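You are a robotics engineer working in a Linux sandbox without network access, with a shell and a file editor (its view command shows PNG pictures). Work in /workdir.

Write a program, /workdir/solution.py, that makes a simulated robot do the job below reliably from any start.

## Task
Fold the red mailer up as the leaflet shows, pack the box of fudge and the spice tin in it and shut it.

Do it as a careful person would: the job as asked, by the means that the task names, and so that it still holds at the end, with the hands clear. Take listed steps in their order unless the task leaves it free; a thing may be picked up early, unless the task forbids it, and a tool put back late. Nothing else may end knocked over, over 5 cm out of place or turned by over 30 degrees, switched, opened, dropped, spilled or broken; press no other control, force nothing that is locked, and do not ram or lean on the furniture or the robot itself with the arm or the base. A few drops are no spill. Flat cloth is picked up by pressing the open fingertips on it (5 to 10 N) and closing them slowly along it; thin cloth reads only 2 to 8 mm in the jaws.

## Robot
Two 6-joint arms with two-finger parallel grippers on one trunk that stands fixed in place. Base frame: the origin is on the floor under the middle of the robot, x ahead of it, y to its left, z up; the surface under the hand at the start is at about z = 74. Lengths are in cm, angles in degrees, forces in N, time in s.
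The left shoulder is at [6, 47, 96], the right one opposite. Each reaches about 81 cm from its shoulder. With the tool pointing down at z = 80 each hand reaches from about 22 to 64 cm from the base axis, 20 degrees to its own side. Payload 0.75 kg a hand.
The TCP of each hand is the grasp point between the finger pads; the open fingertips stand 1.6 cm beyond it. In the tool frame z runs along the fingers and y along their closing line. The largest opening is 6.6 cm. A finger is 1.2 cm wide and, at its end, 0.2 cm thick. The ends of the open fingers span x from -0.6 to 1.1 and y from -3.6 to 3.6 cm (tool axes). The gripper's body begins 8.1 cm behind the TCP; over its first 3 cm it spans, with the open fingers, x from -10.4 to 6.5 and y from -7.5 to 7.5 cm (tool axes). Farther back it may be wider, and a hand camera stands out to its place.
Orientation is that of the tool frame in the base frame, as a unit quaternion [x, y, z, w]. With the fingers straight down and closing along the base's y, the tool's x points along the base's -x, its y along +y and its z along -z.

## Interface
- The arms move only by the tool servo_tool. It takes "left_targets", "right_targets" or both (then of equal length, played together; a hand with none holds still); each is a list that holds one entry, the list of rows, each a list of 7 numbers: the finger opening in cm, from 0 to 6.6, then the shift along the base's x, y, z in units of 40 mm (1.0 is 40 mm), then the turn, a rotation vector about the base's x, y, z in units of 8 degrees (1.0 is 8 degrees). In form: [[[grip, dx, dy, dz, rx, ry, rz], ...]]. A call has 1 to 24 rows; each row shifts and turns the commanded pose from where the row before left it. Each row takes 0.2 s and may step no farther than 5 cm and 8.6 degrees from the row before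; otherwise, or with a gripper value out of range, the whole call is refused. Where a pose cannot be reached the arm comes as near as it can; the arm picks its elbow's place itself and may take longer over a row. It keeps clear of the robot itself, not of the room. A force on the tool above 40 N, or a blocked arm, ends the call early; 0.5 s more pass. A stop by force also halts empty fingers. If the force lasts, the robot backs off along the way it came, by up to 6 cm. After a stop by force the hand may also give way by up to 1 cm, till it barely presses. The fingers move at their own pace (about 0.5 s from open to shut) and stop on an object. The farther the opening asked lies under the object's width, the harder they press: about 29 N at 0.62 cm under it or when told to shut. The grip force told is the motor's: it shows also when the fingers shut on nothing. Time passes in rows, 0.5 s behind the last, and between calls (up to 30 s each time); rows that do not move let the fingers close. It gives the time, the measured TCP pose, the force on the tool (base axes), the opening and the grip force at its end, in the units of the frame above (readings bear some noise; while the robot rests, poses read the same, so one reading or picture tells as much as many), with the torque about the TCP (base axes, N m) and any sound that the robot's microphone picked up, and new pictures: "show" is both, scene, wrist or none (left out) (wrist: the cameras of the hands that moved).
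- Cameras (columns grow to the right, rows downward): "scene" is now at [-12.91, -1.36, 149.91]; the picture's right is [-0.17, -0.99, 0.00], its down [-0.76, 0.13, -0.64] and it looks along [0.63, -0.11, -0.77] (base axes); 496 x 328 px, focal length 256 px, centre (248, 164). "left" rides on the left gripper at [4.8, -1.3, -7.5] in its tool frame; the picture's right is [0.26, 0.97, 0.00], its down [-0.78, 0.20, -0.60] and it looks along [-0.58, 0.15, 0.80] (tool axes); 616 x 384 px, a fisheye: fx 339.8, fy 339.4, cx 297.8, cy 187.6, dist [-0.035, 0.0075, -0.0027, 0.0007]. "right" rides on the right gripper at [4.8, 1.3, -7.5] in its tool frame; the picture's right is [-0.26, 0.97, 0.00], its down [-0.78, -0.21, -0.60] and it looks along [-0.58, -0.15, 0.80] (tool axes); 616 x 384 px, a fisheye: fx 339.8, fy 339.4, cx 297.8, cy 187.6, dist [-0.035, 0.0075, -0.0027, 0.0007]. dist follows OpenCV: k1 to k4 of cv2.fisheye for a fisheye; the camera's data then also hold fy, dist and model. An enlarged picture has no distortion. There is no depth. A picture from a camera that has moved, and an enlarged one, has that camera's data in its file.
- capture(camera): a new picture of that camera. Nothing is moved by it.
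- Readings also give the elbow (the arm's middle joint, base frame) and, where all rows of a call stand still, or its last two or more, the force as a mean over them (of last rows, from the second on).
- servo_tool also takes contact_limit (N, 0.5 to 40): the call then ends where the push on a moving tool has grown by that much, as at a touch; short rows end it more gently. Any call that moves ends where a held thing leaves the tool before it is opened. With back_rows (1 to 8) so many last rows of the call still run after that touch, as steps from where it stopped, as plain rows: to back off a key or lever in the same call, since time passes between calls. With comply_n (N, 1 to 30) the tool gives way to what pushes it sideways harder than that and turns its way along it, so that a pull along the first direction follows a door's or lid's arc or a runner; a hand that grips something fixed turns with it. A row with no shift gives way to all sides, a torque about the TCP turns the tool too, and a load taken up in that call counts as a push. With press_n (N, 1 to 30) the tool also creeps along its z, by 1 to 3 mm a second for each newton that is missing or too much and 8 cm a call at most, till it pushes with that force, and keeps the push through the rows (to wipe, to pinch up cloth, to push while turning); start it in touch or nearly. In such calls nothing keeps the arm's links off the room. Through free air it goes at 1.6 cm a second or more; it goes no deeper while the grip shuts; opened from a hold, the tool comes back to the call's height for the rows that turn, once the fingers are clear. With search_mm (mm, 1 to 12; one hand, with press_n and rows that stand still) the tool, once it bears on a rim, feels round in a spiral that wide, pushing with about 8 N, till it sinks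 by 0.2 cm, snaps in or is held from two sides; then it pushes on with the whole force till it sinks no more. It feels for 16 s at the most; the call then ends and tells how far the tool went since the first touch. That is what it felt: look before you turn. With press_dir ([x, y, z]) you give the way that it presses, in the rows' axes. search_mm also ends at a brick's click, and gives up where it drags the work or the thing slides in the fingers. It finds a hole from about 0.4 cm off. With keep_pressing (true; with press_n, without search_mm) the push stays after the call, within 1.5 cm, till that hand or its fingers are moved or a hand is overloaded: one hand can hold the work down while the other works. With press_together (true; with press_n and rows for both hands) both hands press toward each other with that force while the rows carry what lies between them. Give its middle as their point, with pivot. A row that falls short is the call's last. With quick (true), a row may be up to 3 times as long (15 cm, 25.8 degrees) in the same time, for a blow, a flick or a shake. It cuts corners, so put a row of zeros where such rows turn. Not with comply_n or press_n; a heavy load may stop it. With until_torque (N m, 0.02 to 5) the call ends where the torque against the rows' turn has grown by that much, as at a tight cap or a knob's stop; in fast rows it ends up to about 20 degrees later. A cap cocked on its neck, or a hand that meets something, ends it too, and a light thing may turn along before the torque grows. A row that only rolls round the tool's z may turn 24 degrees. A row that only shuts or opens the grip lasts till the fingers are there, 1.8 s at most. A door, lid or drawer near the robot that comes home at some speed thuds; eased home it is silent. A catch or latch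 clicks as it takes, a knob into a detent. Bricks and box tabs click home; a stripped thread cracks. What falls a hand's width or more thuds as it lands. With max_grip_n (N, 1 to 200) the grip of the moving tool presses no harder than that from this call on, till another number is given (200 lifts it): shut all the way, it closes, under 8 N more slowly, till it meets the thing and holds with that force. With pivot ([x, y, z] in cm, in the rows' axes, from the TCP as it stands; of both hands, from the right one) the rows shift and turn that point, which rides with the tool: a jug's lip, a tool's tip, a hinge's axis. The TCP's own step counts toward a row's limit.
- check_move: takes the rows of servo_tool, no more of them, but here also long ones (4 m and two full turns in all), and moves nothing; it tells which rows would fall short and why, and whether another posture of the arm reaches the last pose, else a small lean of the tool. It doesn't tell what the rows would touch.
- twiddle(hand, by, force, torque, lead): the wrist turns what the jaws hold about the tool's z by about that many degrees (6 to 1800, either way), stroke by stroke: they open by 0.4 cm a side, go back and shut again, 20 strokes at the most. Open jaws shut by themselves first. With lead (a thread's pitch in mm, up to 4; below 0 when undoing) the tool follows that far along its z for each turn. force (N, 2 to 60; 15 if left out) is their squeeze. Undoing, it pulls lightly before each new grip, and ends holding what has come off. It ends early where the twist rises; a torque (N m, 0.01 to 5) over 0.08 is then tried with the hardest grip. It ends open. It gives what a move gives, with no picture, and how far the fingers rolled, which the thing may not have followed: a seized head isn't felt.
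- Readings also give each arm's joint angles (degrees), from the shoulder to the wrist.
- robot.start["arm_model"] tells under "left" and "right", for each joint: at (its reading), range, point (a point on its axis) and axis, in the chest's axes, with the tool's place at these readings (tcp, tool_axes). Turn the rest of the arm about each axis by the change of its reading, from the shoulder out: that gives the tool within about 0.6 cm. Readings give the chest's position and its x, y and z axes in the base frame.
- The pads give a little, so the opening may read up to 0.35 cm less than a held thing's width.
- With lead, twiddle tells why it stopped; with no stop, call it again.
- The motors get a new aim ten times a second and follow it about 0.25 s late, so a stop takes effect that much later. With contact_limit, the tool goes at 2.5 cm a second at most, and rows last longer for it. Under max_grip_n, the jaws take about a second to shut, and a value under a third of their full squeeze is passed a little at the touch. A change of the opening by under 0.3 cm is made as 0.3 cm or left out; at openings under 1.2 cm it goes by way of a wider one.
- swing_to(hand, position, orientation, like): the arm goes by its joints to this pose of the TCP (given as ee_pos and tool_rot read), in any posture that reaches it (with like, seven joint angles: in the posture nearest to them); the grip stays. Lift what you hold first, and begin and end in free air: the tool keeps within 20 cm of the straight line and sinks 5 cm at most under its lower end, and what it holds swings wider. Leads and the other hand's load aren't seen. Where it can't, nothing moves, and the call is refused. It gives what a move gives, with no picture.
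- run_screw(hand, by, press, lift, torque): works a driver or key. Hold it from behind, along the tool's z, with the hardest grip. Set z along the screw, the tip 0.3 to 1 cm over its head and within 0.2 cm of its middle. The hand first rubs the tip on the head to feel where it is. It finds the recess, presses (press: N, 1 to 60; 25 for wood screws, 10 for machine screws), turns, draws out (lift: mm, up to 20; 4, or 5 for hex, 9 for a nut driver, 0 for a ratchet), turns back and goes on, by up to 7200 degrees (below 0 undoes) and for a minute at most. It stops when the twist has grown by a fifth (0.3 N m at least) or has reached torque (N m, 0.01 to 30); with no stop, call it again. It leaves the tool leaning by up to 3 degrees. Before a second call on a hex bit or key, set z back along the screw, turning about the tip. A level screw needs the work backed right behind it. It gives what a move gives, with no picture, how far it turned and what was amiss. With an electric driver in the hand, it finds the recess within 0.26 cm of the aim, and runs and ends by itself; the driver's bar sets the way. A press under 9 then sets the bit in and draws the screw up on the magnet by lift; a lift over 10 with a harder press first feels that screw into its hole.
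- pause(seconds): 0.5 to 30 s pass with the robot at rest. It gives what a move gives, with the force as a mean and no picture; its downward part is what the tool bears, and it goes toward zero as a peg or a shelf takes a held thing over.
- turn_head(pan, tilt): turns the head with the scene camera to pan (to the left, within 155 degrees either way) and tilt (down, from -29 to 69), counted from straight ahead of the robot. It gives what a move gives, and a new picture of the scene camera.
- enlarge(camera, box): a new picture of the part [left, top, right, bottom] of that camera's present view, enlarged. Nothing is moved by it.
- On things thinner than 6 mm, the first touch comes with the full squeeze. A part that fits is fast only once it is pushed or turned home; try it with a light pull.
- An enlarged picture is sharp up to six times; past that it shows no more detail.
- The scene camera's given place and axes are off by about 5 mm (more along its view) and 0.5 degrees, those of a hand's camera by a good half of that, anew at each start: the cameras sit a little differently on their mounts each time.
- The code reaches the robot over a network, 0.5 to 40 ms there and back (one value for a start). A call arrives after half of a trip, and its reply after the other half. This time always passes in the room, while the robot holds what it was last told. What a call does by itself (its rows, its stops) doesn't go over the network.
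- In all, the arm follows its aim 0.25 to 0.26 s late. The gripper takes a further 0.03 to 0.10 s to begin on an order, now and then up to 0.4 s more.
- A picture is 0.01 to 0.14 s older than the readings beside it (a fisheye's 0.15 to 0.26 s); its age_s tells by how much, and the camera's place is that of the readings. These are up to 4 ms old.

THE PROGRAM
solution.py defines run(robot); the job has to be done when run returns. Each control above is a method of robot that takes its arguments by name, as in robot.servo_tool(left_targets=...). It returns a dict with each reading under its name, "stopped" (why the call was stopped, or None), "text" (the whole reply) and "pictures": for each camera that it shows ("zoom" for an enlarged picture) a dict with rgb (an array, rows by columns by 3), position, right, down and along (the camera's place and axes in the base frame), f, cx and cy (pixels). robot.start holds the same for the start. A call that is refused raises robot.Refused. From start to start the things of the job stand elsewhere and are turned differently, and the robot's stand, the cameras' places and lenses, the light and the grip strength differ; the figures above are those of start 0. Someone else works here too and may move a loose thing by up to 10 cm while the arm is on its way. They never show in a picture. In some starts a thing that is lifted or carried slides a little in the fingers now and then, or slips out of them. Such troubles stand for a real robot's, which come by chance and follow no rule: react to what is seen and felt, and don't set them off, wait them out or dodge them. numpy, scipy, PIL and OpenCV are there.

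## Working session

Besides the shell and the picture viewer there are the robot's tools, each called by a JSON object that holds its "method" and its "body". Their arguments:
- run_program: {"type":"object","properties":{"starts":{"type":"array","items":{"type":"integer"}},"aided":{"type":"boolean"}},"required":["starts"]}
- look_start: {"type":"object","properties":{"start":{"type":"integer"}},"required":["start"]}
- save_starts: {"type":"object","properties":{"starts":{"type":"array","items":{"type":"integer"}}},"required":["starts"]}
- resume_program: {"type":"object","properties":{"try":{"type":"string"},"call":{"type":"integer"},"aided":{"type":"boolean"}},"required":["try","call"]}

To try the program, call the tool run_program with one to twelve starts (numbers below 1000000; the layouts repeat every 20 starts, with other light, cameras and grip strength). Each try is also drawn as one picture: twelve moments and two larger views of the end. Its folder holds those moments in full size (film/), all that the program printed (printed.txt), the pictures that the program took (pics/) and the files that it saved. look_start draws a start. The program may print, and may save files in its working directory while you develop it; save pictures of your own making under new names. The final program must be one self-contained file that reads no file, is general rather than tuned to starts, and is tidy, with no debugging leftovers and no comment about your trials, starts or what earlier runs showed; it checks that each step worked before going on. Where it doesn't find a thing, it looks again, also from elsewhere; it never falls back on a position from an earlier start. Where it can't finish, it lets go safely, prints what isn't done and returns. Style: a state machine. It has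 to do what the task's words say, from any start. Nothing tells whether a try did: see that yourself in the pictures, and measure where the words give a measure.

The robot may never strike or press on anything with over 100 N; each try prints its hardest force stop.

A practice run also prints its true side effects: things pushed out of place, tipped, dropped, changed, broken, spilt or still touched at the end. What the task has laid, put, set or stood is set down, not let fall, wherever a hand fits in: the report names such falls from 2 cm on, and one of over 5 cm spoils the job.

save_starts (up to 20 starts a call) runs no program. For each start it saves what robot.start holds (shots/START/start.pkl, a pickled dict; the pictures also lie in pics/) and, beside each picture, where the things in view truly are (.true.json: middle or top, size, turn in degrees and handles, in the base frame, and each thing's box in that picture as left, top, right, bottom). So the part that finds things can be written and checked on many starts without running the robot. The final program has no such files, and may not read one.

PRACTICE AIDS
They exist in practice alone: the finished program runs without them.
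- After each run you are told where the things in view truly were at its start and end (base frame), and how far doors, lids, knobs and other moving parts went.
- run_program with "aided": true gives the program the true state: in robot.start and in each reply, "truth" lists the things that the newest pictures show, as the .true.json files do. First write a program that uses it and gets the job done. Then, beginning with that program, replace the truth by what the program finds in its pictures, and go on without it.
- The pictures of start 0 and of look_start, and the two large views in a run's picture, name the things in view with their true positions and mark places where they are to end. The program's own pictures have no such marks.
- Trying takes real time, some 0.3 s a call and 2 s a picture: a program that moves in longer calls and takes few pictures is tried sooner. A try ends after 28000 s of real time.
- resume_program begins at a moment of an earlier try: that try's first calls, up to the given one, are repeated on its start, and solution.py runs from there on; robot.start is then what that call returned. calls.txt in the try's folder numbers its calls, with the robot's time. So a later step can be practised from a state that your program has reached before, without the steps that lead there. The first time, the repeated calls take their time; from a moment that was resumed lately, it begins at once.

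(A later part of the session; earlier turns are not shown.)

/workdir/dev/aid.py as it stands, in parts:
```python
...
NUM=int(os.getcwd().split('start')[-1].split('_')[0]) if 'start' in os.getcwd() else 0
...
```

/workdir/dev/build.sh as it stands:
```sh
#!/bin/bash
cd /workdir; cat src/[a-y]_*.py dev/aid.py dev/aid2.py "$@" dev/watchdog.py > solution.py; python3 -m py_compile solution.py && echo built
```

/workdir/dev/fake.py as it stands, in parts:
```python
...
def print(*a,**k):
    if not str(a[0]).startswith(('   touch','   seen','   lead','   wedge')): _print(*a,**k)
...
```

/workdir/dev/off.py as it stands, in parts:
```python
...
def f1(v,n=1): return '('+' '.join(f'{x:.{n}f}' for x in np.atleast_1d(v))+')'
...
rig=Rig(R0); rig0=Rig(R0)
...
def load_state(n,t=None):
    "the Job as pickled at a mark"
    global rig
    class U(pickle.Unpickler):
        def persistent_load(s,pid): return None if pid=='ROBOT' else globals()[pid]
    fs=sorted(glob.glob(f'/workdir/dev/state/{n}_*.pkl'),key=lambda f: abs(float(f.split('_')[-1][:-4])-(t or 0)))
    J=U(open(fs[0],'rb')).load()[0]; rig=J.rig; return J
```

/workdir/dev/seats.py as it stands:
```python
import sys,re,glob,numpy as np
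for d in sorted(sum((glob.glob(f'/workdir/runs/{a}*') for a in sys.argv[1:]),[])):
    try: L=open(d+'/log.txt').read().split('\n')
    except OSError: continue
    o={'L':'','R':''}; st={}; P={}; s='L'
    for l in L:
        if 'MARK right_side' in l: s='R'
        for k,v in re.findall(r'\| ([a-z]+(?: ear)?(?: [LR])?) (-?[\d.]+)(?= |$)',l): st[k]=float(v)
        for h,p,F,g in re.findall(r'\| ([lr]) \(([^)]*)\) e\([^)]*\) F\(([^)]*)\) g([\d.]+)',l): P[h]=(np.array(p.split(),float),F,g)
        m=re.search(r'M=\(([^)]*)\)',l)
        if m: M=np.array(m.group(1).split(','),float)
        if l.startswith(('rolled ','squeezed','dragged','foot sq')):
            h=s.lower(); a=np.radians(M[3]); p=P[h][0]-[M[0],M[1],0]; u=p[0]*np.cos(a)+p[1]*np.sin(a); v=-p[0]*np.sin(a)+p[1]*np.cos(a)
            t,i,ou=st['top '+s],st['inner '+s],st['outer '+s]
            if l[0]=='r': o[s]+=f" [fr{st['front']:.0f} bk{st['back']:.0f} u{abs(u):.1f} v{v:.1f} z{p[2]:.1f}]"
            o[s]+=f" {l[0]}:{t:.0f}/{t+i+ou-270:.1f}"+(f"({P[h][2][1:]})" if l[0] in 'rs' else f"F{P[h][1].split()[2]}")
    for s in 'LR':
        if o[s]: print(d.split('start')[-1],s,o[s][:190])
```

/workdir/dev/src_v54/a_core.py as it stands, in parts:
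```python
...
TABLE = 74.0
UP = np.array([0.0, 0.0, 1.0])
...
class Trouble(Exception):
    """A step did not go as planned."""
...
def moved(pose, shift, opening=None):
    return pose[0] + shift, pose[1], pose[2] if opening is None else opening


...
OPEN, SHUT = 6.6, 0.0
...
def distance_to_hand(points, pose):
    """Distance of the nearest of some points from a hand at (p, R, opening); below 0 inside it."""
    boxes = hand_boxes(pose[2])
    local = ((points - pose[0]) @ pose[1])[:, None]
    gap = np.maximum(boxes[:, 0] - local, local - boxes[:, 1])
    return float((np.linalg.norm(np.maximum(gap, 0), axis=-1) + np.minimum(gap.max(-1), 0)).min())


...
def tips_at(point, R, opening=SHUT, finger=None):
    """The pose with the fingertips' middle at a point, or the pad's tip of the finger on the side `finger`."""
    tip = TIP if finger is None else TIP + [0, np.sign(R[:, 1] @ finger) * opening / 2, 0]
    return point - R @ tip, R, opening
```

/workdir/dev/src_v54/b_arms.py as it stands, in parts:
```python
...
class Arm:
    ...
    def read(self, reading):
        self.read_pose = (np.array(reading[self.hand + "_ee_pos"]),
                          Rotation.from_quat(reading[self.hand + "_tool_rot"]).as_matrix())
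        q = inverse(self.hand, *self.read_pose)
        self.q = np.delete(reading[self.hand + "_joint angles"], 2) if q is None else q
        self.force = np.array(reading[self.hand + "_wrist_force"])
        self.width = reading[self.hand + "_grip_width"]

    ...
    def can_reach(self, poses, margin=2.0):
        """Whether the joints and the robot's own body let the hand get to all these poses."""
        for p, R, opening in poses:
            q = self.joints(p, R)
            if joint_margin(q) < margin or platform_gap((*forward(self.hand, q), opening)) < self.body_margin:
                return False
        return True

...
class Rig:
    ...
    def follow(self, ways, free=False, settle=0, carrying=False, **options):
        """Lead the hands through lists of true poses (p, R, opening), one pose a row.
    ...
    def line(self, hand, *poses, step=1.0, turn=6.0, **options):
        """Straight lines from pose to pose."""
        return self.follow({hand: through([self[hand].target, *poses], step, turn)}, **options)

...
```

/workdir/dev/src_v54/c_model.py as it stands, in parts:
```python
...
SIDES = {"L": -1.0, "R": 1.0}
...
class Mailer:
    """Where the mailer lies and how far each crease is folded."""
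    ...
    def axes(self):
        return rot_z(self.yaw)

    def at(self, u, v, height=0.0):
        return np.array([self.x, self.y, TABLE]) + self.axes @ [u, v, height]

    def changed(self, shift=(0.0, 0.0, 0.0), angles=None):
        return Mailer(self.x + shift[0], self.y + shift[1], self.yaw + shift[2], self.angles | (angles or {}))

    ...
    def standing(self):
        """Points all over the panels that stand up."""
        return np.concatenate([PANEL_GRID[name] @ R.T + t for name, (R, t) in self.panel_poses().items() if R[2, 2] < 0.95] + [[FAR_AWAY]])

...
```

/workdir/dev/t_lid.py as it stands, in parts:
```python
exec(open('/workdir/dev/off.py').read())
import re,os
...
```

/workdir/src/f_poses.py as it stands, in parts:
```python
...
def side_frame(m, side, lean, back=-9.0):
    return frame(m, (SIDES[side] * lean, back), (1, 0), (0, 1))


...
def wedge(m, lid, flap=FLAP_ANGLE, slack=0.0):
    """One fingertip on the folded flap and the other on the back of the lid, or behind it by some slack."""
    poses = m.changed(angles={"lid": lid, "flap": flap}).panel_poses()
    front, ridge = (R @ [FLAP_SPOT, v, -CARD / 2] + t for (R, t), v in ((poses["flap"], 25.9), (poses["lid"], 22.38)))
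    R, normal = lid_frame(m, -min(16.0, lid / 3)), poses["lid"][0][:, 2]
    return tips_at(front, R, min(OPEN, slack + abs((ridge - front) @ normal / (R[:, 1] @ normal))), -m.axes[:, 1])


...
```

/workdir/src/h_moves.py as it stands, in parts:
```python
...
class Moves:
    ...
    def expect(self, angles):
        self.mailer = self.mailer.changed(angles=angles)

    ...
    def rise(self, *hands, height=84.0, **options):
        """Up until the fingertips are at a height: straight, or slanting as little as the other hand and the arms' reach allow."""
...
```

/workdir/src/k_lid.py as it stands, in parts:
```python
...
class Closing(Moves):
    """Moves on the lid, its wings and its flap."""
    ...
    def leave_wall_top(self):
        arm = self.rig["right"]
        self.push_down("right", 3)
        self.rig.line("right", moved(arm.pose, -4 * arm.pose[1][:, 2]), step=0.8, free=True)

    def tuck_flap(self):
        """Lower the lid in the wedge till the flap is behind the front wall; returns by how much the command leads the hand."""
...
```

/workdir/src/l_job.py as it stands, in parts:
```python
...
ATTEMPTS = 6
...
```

```bash
cd /workdir; grep -n -A8 "^def wall_pinch\|^def frame\|^def tips_at\|^def astride" src/f_poses.py; grep -n "wall_pinch" src/*.py; grep -n -A22 "def clearance" src/c_model.py; grep -n -A22 "^def hand_cloud" src/b_arms.py; grep -n -B1 -A8 "HAND_BOXES\|^HAND_" src/*.py | head -50
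```

```text
42:def frame(m, lean, closing, camera):
43-    return hand_frame(*(m.axes @ [*vector, 0.0] for vector in (lean, closing, camera)))
44-
45-
46-def carried(pose, m, place):
47-    """A pose that rides with the mailer from m to another place."""
48-    turn = place.axes @ m.axes.T
49-    return place.at(0, 0) + turn @ (pose[0] - m.at(0, 0)), turn @ pose[1], pose[2]
50-
--
108:def astride(m, side, height, opening, inward=0.0):
109-    """A finger on each side of the line where a side's ears stand."""
110-    return tips_at(m.at(SIDES[side] * (8.48 - inward), 1.5, height), frame(m, (0, -18), (1, 0), (0, 1)), opening)
111-
112-
113-def side_frame(m, side, lean, back=-9.0):
114-    return frame(m, (SIDES[side] * lean, back), (1, 0), (0, 1))
115-
116-
--
148:def wall_pinch(m, side, height, opening):
149-    """Astride a finished side wall."""
150-    return tips_at(m.at(SIDES[side] * 8.48, -0.5, height), side_frame(m, side, 0), opening)
151-
152-
153-def wall_top(m):
154-    """The fingertips on top of the right wall, clear of the lid's way."""
155-    return tips_at(m.at(8.7, -2.0, 6.8), frame(m, (33, 0), (1, 0), (0, 1)), 0.5)
156-
src/f_poses.py:148:def wall_pinch(m, side, height, opening):
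src/g_plan.py:73:        "right side": stage([walled.changed(angles={"outer L": 90.0})], [SIDE_WALLS["R"]], lifted(wall_pinch(flat, "L", 0.8, 3.0)), siding("R")),
src/h_moves.py:239:            pose = wall_pinch(m, side, 4.0, 4.6)
src/l_job.py:142:        self.come_down({"left": wall_pinch(self.mailer, "L", 0.8, 2.6)}, above=0.3, height=84.0)
src/l_job.py:143:        self.rig.line("left", wall_pinch(self.mailer, "L", 0.8, 1.5), step=0.3)
137:    def clearance(self, poses):
138-        """How near a hand comes, in any of some poses, to the panels that stand up."""
139-        points = self.standing()
140-        return min(distance_to_hand(points, pose) for pose in poses) - CARD / 2
src/f_poses.py-5-# --------------------------------------------------------------------------
src/f_poses.py:6:HAND_OF = {"L": "left", "R": "right"}
src/f_poses.py-7-OTHER = {"left": "right", "right": "left", "L": "R", "R": "L"}
src/f_poses.py-8-
src/f_poses.py-9-Fold = namedtuple("Fold", "name hinge out length camera lean opening force")
src/f_poses.py-10-FRONT_WALL = Fold("front", (3.5, -5.4), (0, -1), 6.5, (-1, 0), (8, -9), OPEN, 12.5)
src/f_poses.py-11-FRONT_EDGE = FRONT_WALL._replace(lean=(1, -11))
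src/f_poses.py-12-BACK_EARS = {side: Fold("back ear " + side, (s * 8.48, 7.2), (s, 0), 4.97, (0, -1), (13 * s, 0), 3.2, 8) for side, s in SIDES.items()}
src/f_poses.py-13-SIDE_WALLS = {side: Fold("inner " + side, (s * 15.33, -0.5), (s, 0), 6.95, (0, 1), (9 * s, -3), 4.6, 10) for side, s in SIDES.items()}
src/f_poses.py-14-
```

```bash
cd /workdir; cat > /tmp/t.py <<'E'
exec(open('/workdir/dev/off.py').read())
J=load_state(165,1201); m=J.mailer
def wp(m,side,h,op,v,back,lean=0): return tips_at(m.at(SIDES[side]*8.48,v,h),side_frame(m,side,lean,back),op)
flat=m.changed(angles={'lid':0,'flap':0,'wing L':0,'wing R':0}); fold=m.changed(angles={'lid':0,'flap':62,'wing L':92,'wing R':103})
def upper(mm):
    p=mm.standing(); return p[p[:,2]>TABLE+7.2]
for v,back,h in ((-0.5,-9,4),(-2,-9,4),(-2,-20,4),(-2.5,-25,4.5),(-2,-30,4.5),(-1.5,-35,4.5),(-3,-20,4.5)):
    o=[]
    for mm in (flat,fold):
        P=[moved(wp(mm,'L',h,4.6,v,back),z*UP) for z in (0,2,4,6)]
        o.append(min(distance_to_hand(upper(mm),p) for p in P))
    reach=[J.rig['left'].can_reach([moved(wp(Mailer(x,y,yaw),'L',h,4.6,v,back),z*UP) for z in (0,6)]) for x,y,yaw in ((35,8,-95),(39,11,-100),(30,8,-95),(28,4,-70),(33,12,-60),(44,5,-104))]
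    print(v,back,h,f1(o),reach)
print(J.plan.places['lid'].x,[ (k,f1([p.x,p.y,p.yaw])) for k,p in J.plan.places.items()])
E
python3 /tmp/t.py; grep -n -A16 "^def hand_frame" src/*.py | cut -d- -f3-
```

```text
-0.5 -9 4 (1.1 -1.3) [True, True, True, True, True, True]
-2 -9 4 (2.6 -1.4) [True, True, True, True, True, True]
-2 -20 4 (4.5 -0.7) [True, True, False, False, False, True]
-2.5 -25 4.5 (5.9 0.5) [False, True, False, False, False, True]
-2 -30 4.5 (6.3 0.9) [False, True, False, False, False, True]
-1.5 -35 4.5 (6.2 1.3) [False, True, False, False, False, True]
-3 -20 4.5 (5.5 0.1) [False, True, False, False, False, True]
36.5 [('front wall', '(33.0 6.0 -45.0)'), ('left front ear', '(33.5 6.0 -95.0)'), ('right front ear', '(33.5 6.0 -85.0)'), ('back ears', '(33.0 6.0 -95.0)'), ('left side', '(36.5 6.0 -85.0)'), ('right side', '(36.5 6.0 -85.0)'), ('pack left', '(36.5 6.0 -85.0)'), ('pack right', '(36.5 0.0 -85.0)'), ('lid', '(36.5 8.0 -95.0)')]
src/a_core.py:213:def hand_frame(lean, closing, camera):
    """Tool axes for a hand that leans by the level vector `lean` (degrees), its fisheye on the side `camera`."""
    angle = np.linalg.norm(lean)
    R = tool_frame(-UP * cosd(angle) - np.asarray(lean) / max(angle, 1e-9) * sind(angle), closing)
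    return R if R[:, 0] @ camera > 0 else R @ rot_z(180)


def tips_at(point, R, opening=SHUT, finger=None):
    """The pose with the fingertips' middle at a point, or the pad's tip of the finger on the side `finger`."""
    tip = TIP if finger is None else TIP + [0, np.sign(R[:, 1] @ finger) * opening / 2, 0]
    return point - R @ tip, R, opening
```

```bash
cd /workdir; for r in 052 053 059; do for f in runs/${r}_start*/log.txt; do sed '/INJECT/,$d' $f | grep -A1 "^Trouble" | grep -v "^--" | paste - - | sed -e "s/Trouble at '[^']*': //" -e 's/(the readings.*measured one//' -e 's/stopped in row [0-9]* //' -e 's/[0-9]* N/N/' | cut -c1-170; done; done | sort | uniq -c | sort -rn; python3 dev/seats.py 059 | tail -30
```

```text
      4 the lid did not stay down.	   at press_home
      4 could not calibrate the cameras on the blank.	   at _survey2 > survey > calibrate
      3 the spice tin is not where it was.	   at clear_table > make_room > shift > pick > sight_from
      3 the box of fudge is not where it was.	   at clear_table > make_room > shift > pick > sight_from
      3 did not find the box of fudge or the spice tin.	   at _survey2 > survey > search
      2 found no way to slide the blank.	   at left_side > bring > slide > slide_ways
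      2 (left hand): the force on the tool passed its limit at N .	   at front_wall > crease > follow
      1 the tabs of the left wall did not click.	   at left_side > seat_wall
      1 the spice tin is not where it was.	   at pack_goods > pack > pick > sight_from
      1 the right hand cannot reach [33.1 -7.5 84.6].	   at shut_lid > hold_wall_top > come_down > travel > route > <genexpr> > leg > joint_way > solve
      1 the box of fudge is not where it was.	   at pack_goods > pack > pick > sight_from
      1 did not find the spice tin.	   at _survey2 > survey > search
      1 a way is out of the right hand's reach.	   at shut_lid > hold_wall_top > come_down > follow
      1 a move fell short.	   at front_ears > fold_front_ear > come_down > follow
      1 (right hand): the held thing left the tool; the commanded pose is now the measured one.	   at clear_table > make_room > shift > lay_down > set_down > line > follow
      1 (left hand): the held thing left the tool; the commanded pose is now the measured one.	   at pack_goods > pack > bear > follow
      1 (left hand): the force on the tool passed its limit at N .	   at shut_lid > bring > move_box > come_down > follow
      1 (left hand): the force on the tool passed its limit at N .	   at left_side > roll_side > line > follow
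160 L  [fr86 bk90 u7.8 v-0.5 z1.2] r:80/-1.2(.26) s:81/0.4(.98) d:81/0.4F9
160 R  [fr88 bk88 u8.7 v-0.4 z1.2] r:70/-3.4(.19) s:70/-3.4(.08) d:70/-3.4F11 s:70/-3.4(.05) d:70/-3.4F17 s:70/-2.4(.98) d:70/-1.2F16 s:70/-1.2(.91) d:82/0.2F19
161 L  [fr86 bk89 u8.1 v-0.8 z1.3] r:70/-2.1(.18) s:71/-0.6(.88) d:80/0.2F16
161 R  [fr88 bk89 u8.7 v-0.8 z0.3] r:70/-3.4(.30) s:79/0.6(.88) d:81/0.7F13
162 L  [fr88 bk90 u8.2 v-0.3 z0.9] r:80/-1.1(.23)
162 R  [fr89 bk89 u8.6 v-0.6 z0.7] r:80/-1.1(.25)
163 L  [fr85 bk89 u8.2 v-0.3 z0.4] r:70/-3.4(.29) s:69/-1.3(.04) d:69/-0.6F13 s:71/0.4(.87) d:80/0.6F28
163 R  [fr88 bk88 u8.4 v-0.1 z1.0] r:70/-3.7(.27) s:70/-2.3(.03) d:70/-2.3F12 s:70/-2.3(.01) d:80/0.0F12
164 L  [fr85 bk90 u8.2 v-0.5 z1.2] r:70/-5.3(.34) s:69/-4.2(.20) f:70/0.3F-1 s:71/0.4(.91) d:80/0.6F14
164 R  [fr88 bk89 u8.3 v-0.7 z0.2] r:71/-5.8(.44) s:74/-0.2(.89) d:80/-0.1F12
165 L  [fr86 bk90 u8.6 v-0.8 z0.9] r:70/-2.1(.13) s:70/-0.5(.90) d:80/0.7F18
165 R  [fr88 bk89 u8.4 v-0.9 z0.8] r:80/-1.1(.22)
166 L  [fr84 bk89 u8.6 v-0.6 z1.0] r:69/-1.5(.18) s:69/-0.6(.88) d:80/0.3F19
166 R  [fr88 bk88 u8.2 v-0.8 z1.0] r:80/-1.1(.21)
167 L  [fr86 bk90 u7.8 v0.3 z0.7] r:71/-5.7(.40) s:70/-4.8(.19) f:70/-0.3F-0 s:71/-0.3(.88) d:80/0.0F17
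167 R  [fr88 bk89 u9.0 v-0.3 z0.5] r:70/-4.6(.33) s:73/-0.1(.88) d:81/0.0F14
168 L  [fr86 bk91 u8.9 v-1.1 z1.7] r:69/-2.7(.16) s:72/-6.6(.41) f:70/-0.4F1 s:71/-0.4(.87) d:76/0.6F23 s:80/0.0(.93) d:80/0.7F18
168 R  [fr88 bk89 u8.4 v-1.5 z1.1] r:70/-2.7(.12) s:70/-1.4(.97) d:70/-1.4F16 s:78/0.1(.87) d:81/0.1F17
172 L  [fr85 bk89 u8.0 v-0.2 z1.1] r:69/-1.7(.07) s:71/0.0(.92) d:80/0.2F10
172 R  [fr88 bk89 u8.3 v-0.6 z1.0] r:79/-1.4(.18) s:81/-0.3(.92) d:81/-0.3F8
178 L  [fr88 bk90 u8.1 v-0.6 z1.1] r:80/-1.1(.23)
178 R  [fr88 bk89 u8.3 v-0.6 z1.1] r:69/-1.5(.05) s:69/-4.1(.15) f:76/0.2F0 s:80/0.2(.88) d:80/0.2F15
179 L  [fr86 bk90 u8.5 v-0.9 z1.0] r:69/-1.3(.04) s:71/0.2(.90) d:80/0.3F18
179 R  [fr89 bk89 u8.2 v-0.4 z1.3] r:80/-1.1(.32)
```

```bash
cd /workdir; for f in runs/05[239]_start*/log.txt; do sed '/INJECT/,$d' $f | grep -A1 "^Trouble" | grep -v "^--" | paste - - | grep -v "not where it was" | sed -e "s/Trouble at '[^']*': //" -e 's/(the readings.*measured one//' -e 's/stopped in row [0-9]* //' -e "s|^|$(echo $f | cut -c6-17) |" | cut -c1-170; done | uniq -c
```

```text
      1 052_start125 the right hand cannot reach [33.1 -7.5 84.6].	   at shut_lid > hold_wall_top > come_down > travel > route > <genexpr> > leg > joint_way > solve
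      1 052_start129 a way is out of the right hand's reach.	   at shut_lid > hold_wall_top > come_down > follow
      1 052_start141 (left hand): the force on the tool passed its limit at 42 N .	   at shut_lid > bring > move_box > come_down > follow
      1 053_start148 (left hand): the force on the tool passed its limit at 40 N .	   at front_wall > crease > follow
      1 053_start150 (right hand): the held thing left the tool; the commanded pose is now the measured one.	   at clear_table > make_room > shift > lay_down > set_down > line > 
      4 053_start152 the lid did not stay down.	   at press_home
      1 053_start156 did not find the spice tin.	   at _survey2 > survey > search
      3 053_start156 did not find the box of fudge or the spice tin.	   at _survey2 > survey > search
      1 053_start158 the tabs of the left wall did not click.	   at left_side > seat_wall
      1 053_start158 (left hand): the force on the tool passed its limit at 43 N .	   at left_side > roll_side > line > follow
      2 053_start158 found no way to slide the blank.	   at left_side > bring > slide > slide_ways
      4 053_start159 could not calibrate the cameras on the blank.	   at _survey2 > survey > calibrate
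      1 059_start161 a move fell short.	   at front_ears > fold_front_ear > come_down > follow
      1 059_start166 (left hand): the force on the tool passed its limit at 40 N .	   at front_wall > crease > follow
      1 059_start179 (left hand): the held thing left the tool; the commanded pose is now the measured one.	   at pack_goods > pack > bear > follow
```

```bash
cd /workdir; cat > dev/e3.py <<'E'
WALL=9000; ATTEMPTS=5
PICTURES=('flap astride','bent back','reopened')
_lower=Closing.lower_lid; FAULT=NUM%3
def _lower2(self):
    if FAULT==2 or globals().get('INJECTED'): return _lower(self)
    globals()['INJECTED']=1; m=self.mailer
    if FAULT==1:
        self.rig.follow({"left":[wedge(m,a) for a in range(4,(25,41)[NUM%2],4)]}); self.note('INJECT'); raise Trouble('injected')
    self.tuck_flap()
    self.rig.follow({"left":[wedge(m,a) for a in range(64,39,-3)]}); self.note('INJECT')
    self.rig.line('left',moved(wedge(m,40),-1.2*m.axes[:,1]+0.5*UP,OPEN),step=0.4); self.rise('left',height=TABLE+16)
    self.leave_wall_top(); self.note('INJECTED')
    self.expect({"lid": 85.0, "flap": 92.0, "wing L": 90.0, "wing R": 90.0})
Closing.lower_lid=_lower2
E
cat dev/fk.sh; grep -n "see_lid" dev/fake.py; dev/fk.sh "range(0,2)" "range(10,12)" >/dev/null; tail -5 /tmp/fa.txt /tmp/fb.txt | cut -c1-200
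```

```text
#!/bin/bash
# fk.sh A B: fake runs in two processes
cd /workdir
OMP_NUM_THREADS=1 timeout 560 python3 dev/fake.py "$1" > /tmp/fa.txt 2>&1 &
OMP_NUM_THREADS=1 timeout 560 python3 dev/fake.py "$2" > /tmp/fb.txt 2>&1
wait; cat /tmp/fa.txt /tmp/fb.txt | cut -c1-200
88:Closing.see_lid=fsee
tail: option used in invalid context -- 5
```

```bash
cd /workdir; cat /tmp/fa.txt /tmp/fb.txt | cut -c1-200 | tail -20; sed -n 82,90p dev/fake.py; cp -r src dev/src_v55; dev/build.sh dev/e3.py; python3 -c "import ast;ast.parse(open('solution.py').read())"; tail -3 solution.py
```

```text
   shift box of fudge left 13.0 (40.0 -1.0 75.0) to (44.0 45.0 75.0) (-63.0) for left
   carry rows 32 high 0 max 3.7 edge 0 0133333333321000
   shift spice tin right 20.0 (53.8 -3.9 75.0) to (32.0 -5.0 75.0) (118.2) for left
   carry rows 58 high 0 max 3.7 edge 0 01333333333333333333333321000
   shift spice tin left 13.0 (32.0 -5.0 75.0) to (32.0 53.0 75.0) (73.0) for left
   carry rows 38 high 0 max 4.0 edge 0 0133333443333321000
   carry rows 62 high 20 max 8.0 edge 0 0133333333333336777777765321000
   carry rows 63 high 23 max 8.0 edge 0 01333333333333677777777654320000
The mailer is folded, packed and shut.
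   t 995 calls 446 pics 64 slides 1 cpu 24
== layout 11 (42.0 8.5 -170.0)
   shift spice tin right 13.0 (49.4 -21.6 75.0) to (52.0 -41.0 75.0) (67.4) for right
   on table t 18 gap 9 plat 9 room -0.5 joint 17  (42.0 8.5 -170.0)
   carry rows 60 high 41 max 9.5 edge 14 013589999999999999999985321000
   shift box of fudge right 13.0 (45.7 -31.1 75.0) to (60.0 -47.0 75.0) (60.0) for right
   carry rows 60 high 33 max 9.5 edge 13 013479998887776665554433321000
   carry rows 96 high 75 max 9.5 edge 14 013579999888888777777777666663577777777765321000
   carry rows 50 high 20 max 8.0 edge 2 0133333336777777765321000
The mailer is folded, packed and shut.
   t 968 calls 421 pics 66 slides 2 cpu 23
Job.recover=frec
Eyes.hand=lambda s,h: None
Packing.seen_in_box=lambda *a: True
def fsee(s):
    s.seen=getattr(s,'seen',0)+1; a=(46 if n%2 else 56) if s.seen<3 else 90
    s.expect({'lid':float(a)}); return a
Closing.see_lid=fsee
Eyes.overview=lambda s: cam
best_match=lambda o,c: o[0]
built
        signal.alarm(0); faulthandler.cancel_dump_traceback_later()
        if 'finish' in globals(): finish()
    sys.stdout.close(); sys.stdout=real
```

{"method": "run_program", "body": {"starts": [189,190,191,192,193,194,195,196,197,180,183,187], "aided": true}}

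```text
start 189: the program ran to its end; ended at 1554 s after 898 calls; force stops 0; side effects: none; picture: runs/060_start189/film.png
truly, at the start (base frame, cm): red mailer middle [35.1, 18.1, 74.1], turned -123.0 degrees; box of fudge middle [41.1, -9.7, 74.9], turned 100.0 degrees; red mailer inside top [35.4, 17.9, 74.3], turned -123.0 degrees; spice tin middle [53.4, -7.6, 74.9], turned -18.0 degrees; red mailer left outer wall middle [41.7, 28.2, 74.1], turned to -0.0 degrees (shut 90.0, open 0.0); red mailer left wall top middle [43.6, 31.2, 74.1], turned to 0.0 degrees (shut 90.0, open 0.0); red mailer left front ear middle [33.9, 31.9, 74.1], turned to -0.0 degrees (shut 90.0, open 0.0); red mailer left inner wall middle [45.6, 34.2, 74.1], turned to 0.0 degrees (shut 90.0, open 0.0); red mailer left back ear middle [48.1, 22.5, 74.1], turned to 0.0 degrees (shut 90.0, open 0.0); red mailer right back ear middle [36.2, 4.3, 74.1], turned to 0.0 degrees (shut 90.0, open 0.0); red mailer right lid wing middle [43.9, 0.3, 74.1], turned to 0.0 degrees (shut 90.0, open 0.0); red mailer right inner wall middle [24.5, 2.0, 74.1], turned to 0.0 degrees (shut 90.0, open 0.0); red mailer front wall middle [27.8, 22.8, 74.1], turned to 0.0 degrees (shut 90.0, open 0.0); red mailer right wall top middle [26.5, 5.0, 74.1], turned to 0.0 degrees (shut 90.0, open 0.0); red mailer back wall middle [42.3, 13.4, 74.1], turned to -0.0 degrees (shut 90.0, open 0.0); red mailer right outer wall middle [28.4, 8.0, 74.1], turned to -0.0 degrees (shut 90.0, open 0.0)
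truly, at the end (base frame, cm): red mailer middle [37.4, 12.4, 74.1], turned -98.0 degrees; box of fudge middle [37.8, 16.1, 75.2], turned 174.0 degrees; red mailer inside top [37.8, 12.3, 74.3], turned -98.0 degrees; spice tin middle [37.2, 9.6, 75.2], turned -124.0 degrees; red mailer left wall top middle [38.6, 20.8, 80.7], turned to 82.1 degrees (shut 90.0, open 0.0); red mailer left lid wing middle [38.4, 19.8, 79.0], turned to 94.7 degrees (shut 90.0, open 0.0); red mailer left outer wall middle [38.6, 21.1, 77.4], turned to 89.6 degrees (shut 90.0, open 0.0); red mailer left inner wall middle [38.5, 20.4, 77.5], turned to 97.2 degrees (shut 90.0, open 0.0); red mailer left back ear middle [41.6, 20.4, 77.3], turned to 89.5 degrees (shut 90.0, open 0.0); red mailer lid middle [37.7, 12.3, 81.4], turned to 82.9 degrees (shut 90.0, open 0.0); red mailer tuck flap middle [32.4, 13.1, 79.2], turned to 95.5 degrees (shut 90.0, open 0.0); red mailer front wall middle [32.0, 13.1, 77.4], turned to 89.6 degrees (shut 90.0, open 0.0); red mailer back wall middle [42.8, 11.6, 77.4], turned to 89.2 degrees (shut 90.0, open 0.0); red mailer right wall top middle [36.2, 3.9, 80.7], turned to 81.0 degrees (shut 90.0, open 0.0); red mailer right lid wing middle [36.4, 5.3, 79.1], turned to 103.2 degrees (shut 90.0, open 0.0); red mailer right outer wall middle [36.2, 3.6, 77.4], turned to 89.6 degrees (shut 90.0, open 0.0)
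truly, parts that move: red mailer left outer wall turns from 90 (shut) to 0 (open) degrees: -0 at the start, -0 to 90.4 on the way, 89.6 at the end; red mailer left wall top turns from 90 (shut) to 0 (open) degrees: 0 at the start, -0.7 to 97.9 on the way, 82.1 at the end; red mailer left front ear turns from 90 (shut) to 0 (open) degrees: -0 at the start, -20.9 to 172 on the way, 89.5 at the end; red mailer left inner wall turns from 90 (shut) to 0 (open) degrees: 0 at the start, 0 to 109.4 on the way, 97.2 at the end; red mailer left back ear turns from 90 (shut) to 0 (open) degrees: 0 at the start, 0 to 168.3 on the way, 89.5 at the end; red mailer right back ear turns from 90 (shut) to 0 (open) degrees: 0 at the start, 0 to 159.8 on the way, 89.5 at the end; red mailer right lid wing turns from 90 (shut) to 0 (open) degrees: 0 at the start, 0 to 172 on the way, 103.2 at the end; red mailer right inner wall turns from 90 (shut) to 0 (open) degrees: 0 at the start, 0 to 109.1 on the way, 98.3 at the end

start 190: the program ran to its end; ended at 1389 s after 834 calls; force stops 0; side effects: none; picture: runs/060_start190/film.png
truly, at the start (base frame, cm): red mailer middle [33.0, 22.6, 74.1], turned -88.0 degrees; box of fudge middle [44.4, -1.9, 74.9], turned -110.0 degrees; red mailer inside top [33.4, 22.6, 74.3], turned -88.0 degrees; spice tin middle [53.8, -3.9, 74.9], turned 113.0 degrees; red mailer left back ear middle [41.0, 33.8, 74.1], turned to 0.0 degrees (shut 90.0, open 0.0); red mailer left wall top middle [32.3, 38.2, 74.1], turned to 0.0 degrees (shut 90.0, open 0.0); red mailer left outer wall middle [32.5, 34.7, 74.1], turned to -0.0 degrees (shut 90.0, open 0.0); red mailer left inner wall middle [32.2, 41.8, 74.1], turned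 to 0.0 degrees (shut 90.0, open 0.0); red mailer left lid wing middle [49.7, 33.4, 74.1], turned to 0.0 degrees (shut 90.0, open 0.0); red mailer back wall middle [41.7, 22.9, 74.1], turned to -0.0 degrees (shut 90.0, open 0.0); red mailer left front ear middle [24.0, 33.1, 74.1], turned to -0.0 degrees (shut 90.0, open 0.0); red mailer lid middle [50.1, 23.3, 74.1], turned to -0.0 degrees (shut 90.0, open 0.0); red mailer front wall middle [24.4, 22.2, 74.1], turned to 0.0 degrees (shut 90.0, open 0.0); red mailer tuck flap middle [58.2, 23.6, 74.1], turned to -0.0 degrees (shut 90.0, open 0.0); red mailer right back ear middle [42.0, 12.1, 74.1], turned to 0.0 degrees (shut 90.0, open 0.0); red mailer right lid wing middle [50.5, 13.2, 74.1], turned to 0.0 degrees (shut 90.0, open 0.0)
truly, at the end (base frame, cm): red mailer middle [36.0, 24.8, 74.1], turned -100.0 degrees; box of fudge middle [36.5, 28.1, 75.2], turned -10.0 degrees; red mailer inside top [36.3, 24.7, 74.3], turned -100.0 degrees; spice tin middle [36.0, 22.5, 75.2], turned 161.0 degrees; red mailer left wall top middle [37.4, 33.2, 80.7], turned to 82.9 degrees (shut 90.0, open 0.0); red mailer lid middle [36.0, 24.8, 80.4], turned to 91.5 degrees (shut 90.0, open 0.0); red mailer left lid wing middle [37.3, 32.1, 78.0], turned to 95.8 degrees (shut 90.0, open 0.0); red mailer left inner wall middle [37.3, 32.8, 77.5], turned to 96.4 degrees (shut 90.0, open 0.0); red mailer left outer wall middle [37.4, 33.5, 77.4], turned to 89.6 degrees (shut 90.0, open 0.0); red mailer front wall middle [30.6, 25.7, 77.4], turned to 89.3 degrees (shut 90.0, open 0.0); red mailer tuck flap middle [30.9, 25.7, 77.3], turned to 88.1 degrees (shut 90.0, open 0.0); red mailer left back ear middle [40.3, 32.7,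 77.2], turned to 89.5 degrees (shut 90.0, open 0.0); red mailer right wall top middle [34.5, 16.4, 80.7], turned to 84.8 degrees (shut 90.0, open 0.0); red mailer back wall middle [41.2, 23.9, 77.4], turned to 91.0 degrees (shut 90.0, open 0.0); red mailer right lid wing middle [34.9, 17.7, 78.1], turned to 103.2 degrees (shut 90.0, open 0.0); red mailer right front ear middle [31.5, 16.9, 77.3], turned to 89.5 degrees (shut 90.0, open 0.0)
truly, parts that move: red mailer left back ear turns from 90 (shut) to 0 (open) degrees: 0 at the start, 0 to 166.9 on the way, 89.5 at the end; red mailer left wall top turns from 90 (shut) to 0 (open) degrees: 0 at the start, -0.5 to 98.8 on the way, 82.9 at the end; red mailer left outer wall turns from 90 (shut) to 0 (open) degrees: -0 at the start, -0 to 90.4 on the way, 89.6 at the end; red mailer left inner wall turns from 90 (shut) to 0 (open) degrees: 0 at the start, 0 to 109.2 on the way, 96.4 at the end; red mailer left lid wing turns from 90 (shut) to 0 (open) degrees: 0 at the start, 0 to 172 on the way, 95.8 at the end; red mailer back wall turns from 90 (shut) to 0 (open) degrees: -0 at the start, -0 to 91.2 on the way, 91 at the end; red mailer left front ear turns from 90 (shut) to 0 (open) degrees: -0 at the start, -23.3 to 172 on the way, 89.5 at the end; red mailer lid turns from 90 (shut) to 0 (open) degrees: -0 at the start, -5.1 to 91.5 on the way, 91.5 at the end

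start 191: the program ran to its end; ended at 1165 s after 692 calls; force stops 1, the hardest at 40 N; side effects: none; picture: runs/060_start191/film.png
truly, at the start (base frame, cm): red mailer middle [42.8, 9.5, 74.1], turned -170.0 degrees; box of fudge middle [45.7, -31.1, 74.9], turned -58.0 degrees; red mailer inside top [42.8, 9.1, 74.3], turned -170.0 degrees; spice tin middle [49.4, -21.6, 74.9], turned 179.0 degrees; red mailer right lid wing middle [35.8, -9.2, 74.1], turned to 0.0 degrees (shut 90.0, open 0.0); red mailer tuck flap middle [47.2, -15.4, 74.1], turned to -0.0 degrees (shut 90.0, open 0.0); red mailer lid middle [45.8, -7.4, 74.1], turned to -0.0 degrees (shut 90.0, open 0.0); red mailer right back ear middle [33.6, -0.8, 74.1], turned to 0.0 degrees (shut 90.0, open 0.0); red mailer back wall middle [44.3, 1.0, 74.1], turned to -0.0 degrees (shut 90.0, open 0.0); red mailer left lid wing middle [55.7, -5.6, 74.1], turned to 0.0 degrees (shut 90.0, open 0.0); red mailer right wall top middle [27.3, 6.7, 74.1], turned to 0.0 degrees (shut 90.0, open 0.0); red mailer right outer wall middle [30.9, 7.4, 74.1], turned to -0.0 degrees (shut 90.0, open 0.0); red mailer right inner wall middle [23.9, 6.1, 74.1], turned to 0.0 degrees (shut 90.0, open 0.0); red mailer right front ear middle [30.6, 16.0, 74.1], turned to -0.0 degrees (shut 90.0, open 0.0); red mailer front wall middle [41.3, 18.0, 74.1], turned to 0.0 degrees (shut 90.0, open 0.0); red mailer left back ear middle [55.0, 3.0, 74.1], turned to 0.0 degrees (shut 90.0, open 0.0)
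truly, at the end (base frame, cm): red mailer middle [37.0, 10.9, 74.1], turned -96.0 degrees; box of fudge middle [37.6, 14.8, 75.2], turned -5.0 degrees; red mailer inside top [37.4, 10.8, 74.3], turned -96.0 degrees; spice tin middle [37.1, 8.9, 75.2], turned -24.0 degrees; red mailer left wall top middle [37.9, 19.3, 80.7], turned to 83.8 degrees (shut 90.0, open 0.0); red mailer left front ear middle [34.9, 19.7, 77.3], turned to 89.5 degrees (shut 90.0, open 0.0); red mailer left outer wall middle [37.9, 19.7, 77.4], turned to 89.6 degrees (shut 90.0, open 0.0); red mailer left lid wing middle [38.0, 18.5, 78.0], turned to 91.5 degrees (shut 90.0, open 0.0); red mailer left inner wall middle [37.9, 19.0, 77.5], turned to 95.5 degrees (shut 90.0, open 0.0); red mailer left back ear middle [40.8, 19.0, 77.2], turned to 89.5 degrees (shut 90.0, open 0.0); red mailer lid middle [37.0, 10.9, 80.4], turned to 91.5 degrees (shut 90.0, open 0.0); red mailer front wall middle [31.6, 11.5, 77.4], turned to 89.3 degrees (shut 90.0, open 0.0); red mailer tuck flap middle [31.9, 11.4, 77.3], turned to 88.1 degrees (shut 90.0, open 0.0); red mailer right wall top middle [36.0, 2.4, 80.6], turned to 93.6 degrees (shut 90.0, open 0.0); red mailer back wall middle [42.3, 10.3, 77.4], turned to 91.1 degrees (shut 90.0, open 0.0); red mailer right outer wall middle [36.0, 2.1, 77.4], turned to 89.6 degrees (shut 90.0, open 0.0)
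truly, parts that move: red mailer right lid wing turns from 90 (shut) to 0 (open) degrees: 0 at the start, 0 to 172 on the way, 103.2 at the end; red mailer tuck flap turns from 90 (shut) to 0 (open) degrees: -0 at the start, -0 to 115 on the way, 88.1 at the end; red mailer lid turns from 90 (shut) to 0 (open) degrees: -0 at the start, -1.7 to 91.5 on the way, 91.5 at the end; red mailer right back ear turns from 90 (shut) to 0 (open) degrees: 0 at the start, 0 to 165.4 on the way, 89.5 at the end; red mailer back wall turns from 90 (shut) to 0 (open) degrees: -0 at the start, -0 to 91.2 on the way, 91.1 at the end; red mailer left lid wing turns from 90 (shut) to 0 (open) degrees: 0 at the start, -1.4 to 172 on the way, 91.5 at the end; red mailer right wall top turns from 90 (shut) to 0 (open) degrees: 0 at the start, -0.1 to 98.5 on the way, 93.6 at the end; red mailer right outer wall turns from 90 (shut) to 0 (open) degrees: -0 at the start, -1 to 90.5 on the way, 89.6 at the end

start 192: the program ran to its end; ended at 1342 s after 783 calls; force stops 0; side effects: none; picture: runs/060_start192/film.png
truly, at the start (base frame, cm): red mailer middle [41.3, 19.9, 74.1], turned -156.0 degrees; box of fudge middle [25.4, -4.3, 74.9], turned -11.0 degrees; red mailer inside top [41.5, 19.5, 74.3], turned -156.0 degrees; spice tin middle [43.0, -20.5, 74.9], turned -81.0 degrees; red mailer front wall middle [37.8, 27.7, 74.1], turned to 0.0 degrees (shut 90.0, open 0.0); red mailer left front ear middle [47.7, 32.1, 74.1], turned to -0.0 degrees (shut 90.0, open 0.0); red mailer right front ear middle [27.9, 23.1, 74.1], turned to -0.0 degrees (shut 90.0, open 0.0); red mailer left outer wall middle [52.4, 24.8, 74.1], turned to -0.0 degrees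 (shut 90.0, open 0.0); red mailer right outer wall middle [30.3, 14.9, 74.1], turned to -0.0 degrees (shut 90.0, open 0.0); red mailer left wall top middle [55.6, 26.3, 74.1], turned to 0.0 degrees (shut 90.0, open 0.0); red mailer back wall middle [44.9, 12.0, 74.1], turned to -0.0 degrees (shut 90.0, open 0.0); red mailer right wall top middle [27.1, 13.4, 74.1], turned to 0.0 degrees (shut 90.0, open 0.0); red mailer left inner wall middle [58.8, 27.8, 74.1], turned to 0.0 degrees (shut 90.0, open 0.0); red mailer left back ear middle [54.8, 16.6, 74.1], turned to 0.0 degrees (shut 90.0, open 0.0); red mailer right back ear middle [34.9, 7.6, 74.1], turned to 0.0 degrees (shut 90.0, open 0.0); red mailer right lid wing middle [39.2, 0.1, 74.1], turned to 0.0 degrees (shut 90.0, open 0.0)
truly, at the end (base frame, cm): red mailer middle [35.7, 9.7, 74.1], turned -103.0 degrees; box of fudge middle [36.7, 13.4, 75.2], turned 168.0 degrees; red mailer left wall top middle [37.6, 18.0, 80.7], turned to 82.0 degrees (shut 90.0, open 0.0); red mailer left outer wall middle [37.7, 18.3, 77.4], turned to 89.6 degrees (shut 90.0, open 0.0); red mailer left inner wall middle [37.5, 17.6, 77.5], turned to 97.3 degrees (shut 90.0, open 0.0); red mailer left lid wing middle [37.5, 16.9, 78.0], turned to 94.9 degrees (shut 90.0, open 0.0); red mailer lid middle [35.8, 9.7, 80.4], turned to 91.5 degrees (shut 90.0, open 0.0); red mailer front wall middle [30.4, 10.8, 77.4], turned to 89.3 degrees (shut 90.0, open 0.0); red mailer tuck flap middle [30.7, 10.8, 77.3], turned to 88.1 degrees (shut 90.0, open 0.0); red mailer right wall top middle [33.9, 1.3, 80.7], turned to 80.6 degrees (shut 90.0, open 0.0); red mailer right outer wall middle [33.8, 1.0, 77.4], turned to 89.6 degrees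 (shut 90.0, open 0.0); red mailer right back ear middle [36.8, 0.7, 77.2], turned to 89.5 degrees (shut 90.0, open 0.0); red mailer right inner wall middle [34.0, 1.7, 77.6], turned to 98.7 degrees (shut 90.0, open 0.0); red mailer right front ear middle [30.9, 2.0, 77.3], turned to 89.5 degrees (shut 90.0, open 0.0); red mailer right lid wing middle [34.3, 2.6, 78.1], turned to 103.2 degrees (shut 90.0, open 0.0); red mailer back wall middle [41.0, 8.5, 77.4], turned to 91.1 degrees (shut 90.0, open 0.0)
truly, parts that move: red mailer front wall turns from 90 (shut) to 0 (open) degrees: 0 at the start, 0 to 140.7 on the way, 89.3 at the end; red mailer left front ear turns from 90 (shut) to 0 (open) degrees: -0 at the start, -11.9 to 172 on the way, 89.5 at the end; red mailer right front ear turns from 90 (shut) to 0 (open) degrees: -0 at the start, -11.9 to 172 on the way, 89.5 at the end; red mailer left outer wall turns from 90 (shut) to 0 (open) degrees: -0 at the start, -0.1 to 90.4 on the way, 89.6 at the end; red mailer right outer wall turns from 90 (shut) to 0 (open) degrees: -0 at the start, -0 to 90.5 on the way, 89.6 at the end; red mailer left wall top turns from 90 (shut) to 0 (open) degrees: 0 at the start, -0.2 to 94.5 on the way, 82 at the end; red mailer back wall turns from 90 (shut) to 0 (open) degrees: -0 at the start, -0 to 91.2 on the way, 91.1 at the end; red mailer right wall top turns from 90 (shut) to 0 (open) degrees: 0 at the start, -1.1 to 98.7 on the way, 80.6 at the end

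start 193: the program ran to its end; ended at 1209 s after 725 calls; force stops 0; side effects: none; picture: runs/060_start193/film.png
truly, at the start (base frame, cm): red mailer middle [33.2, 8.8, 74.1], turned -50.0 degrees; box of fudge middle [48.3, -19.3, 74.9], turned 10.0 degrees; red mailer inside top [33.5, 9.1, 74.3], turned -50.0 degrees; spice tin middle [59.1, -10.1, 74.9], turned -24.0 degrees; red mailer back wall middle [39.9, 14.4, 74.1], turned to -0.0 degrees (shut 90.0, open 0.0); red mailer left outer wall middle [25.5, 18.2, 74.1], turned to -0.0 degrees (shut 90.0, open 0.0); red mailer left back ear middle [32.8, 22.6, 74.1], turned to 0.0 degrees (shut 90.0, open 0.0); red mailer front wall middle [26.5, 3.4, 74.1], turned to 0.0 degrees (shut 90.0, open 0.0); red mailer right back ear middle [46.7, 5.9, 74.1], turned to 0.0 degrees (shut 90.0, open 0.0); red mailer right outer wall middle [40.9, -0.5, 74.1], turned to -0.0 degrees (shut 90.0, open 0.0); red mailer left wall top middle [23.2, 20.9, 74.1], turned to 0.0 degrees (shut 90.0, open 0.0); red mailer lid middle [46.4, 19.8, 74.1], turned to -0.0 degrees (shut 90.0, open 0.0); red mailer left front ear middle [19.7, 11.8, 74.1], turned to -0.0 degrees (shut 90.0, open 0.0); red mailer right front ear middle [33.5, -5.0, 74.1], turned to -0.0 degrees (shut 90.0, open 0.0); red mailer left lid wing middle [40.0, 27.5, 74.1], turned to 0.0 degrees (shut 90.0, open 0.0); red mailer right wall top middle [43.2, -3.2, 74.1], turned to 0.0 degrees (shut 90.0, open 0.0)
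truly, at the end (base frame, cm): red mailer middle [37.3, 17.3, 74.1], turned -110.0 degrees; box of fudge middle [38.6, 20.7, 75.2], turned -18.0 degrees; red mailer inside top [37.7, 17.2, 74.3], turned -110.0 degrees; spice tin middle [36.9, 14.9, 75.2], turned -80.0 degrees; red mailer left wall top middle [40.2, 25.3, 80.7], turned to 82.0 degrees (shut 90.0, open 0.0); red mailer left front ear middle [37.4, 26.4, 77.3], turned to 89.5 degrees (shut 90.0, open 0.0); red mailer left lid wing middle [40.0, 24.3, 78.0], turned to 94.4 degrees (shut 90.0, open 0.0); red mailer left inner wall middle [40.1, 25.0, 77.5], turned to 97.3 degrees (shut 90.0, open 0.0); red mailer left outer wall middle [40.3, 25.6, 77.4], turned to 89.6 degrees (shut 90.0, open 0.0); red mailer lid middle [37.4, 17.3, 80.4], turned to 91.5 degrees (shut 90.0, open 0.0); red mailer front wall middle [32.2, 19.2, 77.4], turned to 89.3 degrees (shut 90.0, open 0.0); red mailer tuck flap middle [32.5, 19.1, 77.3], turned to 88.1 degrees (shut 90.0, open 0.0); red mailer left back ear middle [43.0, 24.3, 77.2], turned to 89.5 degrees (shut 90.0, open 0.0); red mailer back wall middle [42.4, 15.5, 77.4], turned to 91.1 degrees (shut 90.0, open 0.0); red mailer right wall top middle [34.4, 9.3, 80.7], turned to 87.3 degrees (shut 90.0, open 0.0); red mailer right lid wing middle [35.0, 10.5, 78.1], turned to 103.2 degrees (shut 90.0, open 0.0)
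truly, parts that move: red mailer back wall turns from 90 (shut) to 0 (open) degrees: -0 at the start, -0 to 91.2 on the way, 91.1 at the end; red mailer left outer wall turns from 90 (shut) to 0 (open) degrees: -0 at the start, -0 to 90.5 on the way, 89.6 at the end; red mailer left back ear turns from 90 (shut) to 0 (open) degrees: 0 at the start, 0 to 165.2 on the way, 89.5 at the end; red mailer front wall turns from 90 (shut) to 0 (open) degrees: 0 at the start, 0 to 143.1 on the way, 89.3 at the end; red mailer right back ear turns from 90 (shut) to 0 (open) degrees: 0 at the start, 0 to 159.7 on the way, 89.5 at the end; red mailer right outer wall turns from 90 (shut) to 0 (open) degrees: -0 at the start, -0.4 to 90.4 on the way, 89.6 at the end; red mailer left wall top turns from 90 (shut) to 0 (open) degrees: 0 at the start, -0.7 to 95.7 on the way, 82 at the end; red mailer lid turns from 90 (shut) to 0 (open) degrees: -0 at the start, -21.6 to 91.5 on the way, 91.5 at the end

start 194: the program ran to its end; ended at 1138 s after 669 calls; force stops 0; side effects: none; picture: runs/060_start194/film.png
truly, at the start (base frame, cm): red mailer middle [25.1, 3.9, 74.1], turned -88.0 degrees; box of fudge middle [39.0, -13.5, 74.9], turned -132.0 degrees; red mailer inside top [25.5, 3.9, 74.3], turned -88.0 degrees; spice tin middle [53.9, -14.8, 74.9], turned 173.0 degrees; red mailer left back ear middle [33.1, 15.1, 74.1], turned to 0.0 degrees (shut 90.0, open 0.0); red mailer back wall middle [33.7, 4.2, 74.1], turned to -0.0 degrees (shut 90.0, open 0.0); red mailer left lid wing middle [41.8, 14.6, 74.1], turned to 0.0 degrees (shut 90.0, open 0.0); red mailer lid middle [42.2, 4.5, 74.1], turned to -0.0 degrees (shut 90.0, open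 0.0); red mailer left outer wall middle [24.6, 16.0, 74.1], turned to -0.0 degrees (shut 90.0, open 0.0); red mailer left wall top middle [24.5, 19.6, 74.1], turned to 0.0 degrees (shut 90.0, open 0.0); red mailer left inner wall middle [24.3, 23.1, 74.1], turned to 0.0 degrees (shut 90.0, open 0.0); red mailer right inner wall middle [25.8, -15.3, 74.1], turned to 0.0 degrees (shut 90.0, open 0.0); red mailer right back ear middle [34.0, -6.7, 74.1], turned to 0.0 degrees (shut 90.0, open 0.0); red mailer right wall top middle [25.7, -11.8, 74.1], turned to 0.0 degrees (shut 90.0, open 0.0); red mailer tuck flap middle [50.3, 4.8, 74.1], turned to -0.0 degrees (shut 90.0, open 0.0); red mailer right lid wing middle [42.6, -5.6, 74.1], turned to 0.0 degrees (shut 90.0, open 0.0)
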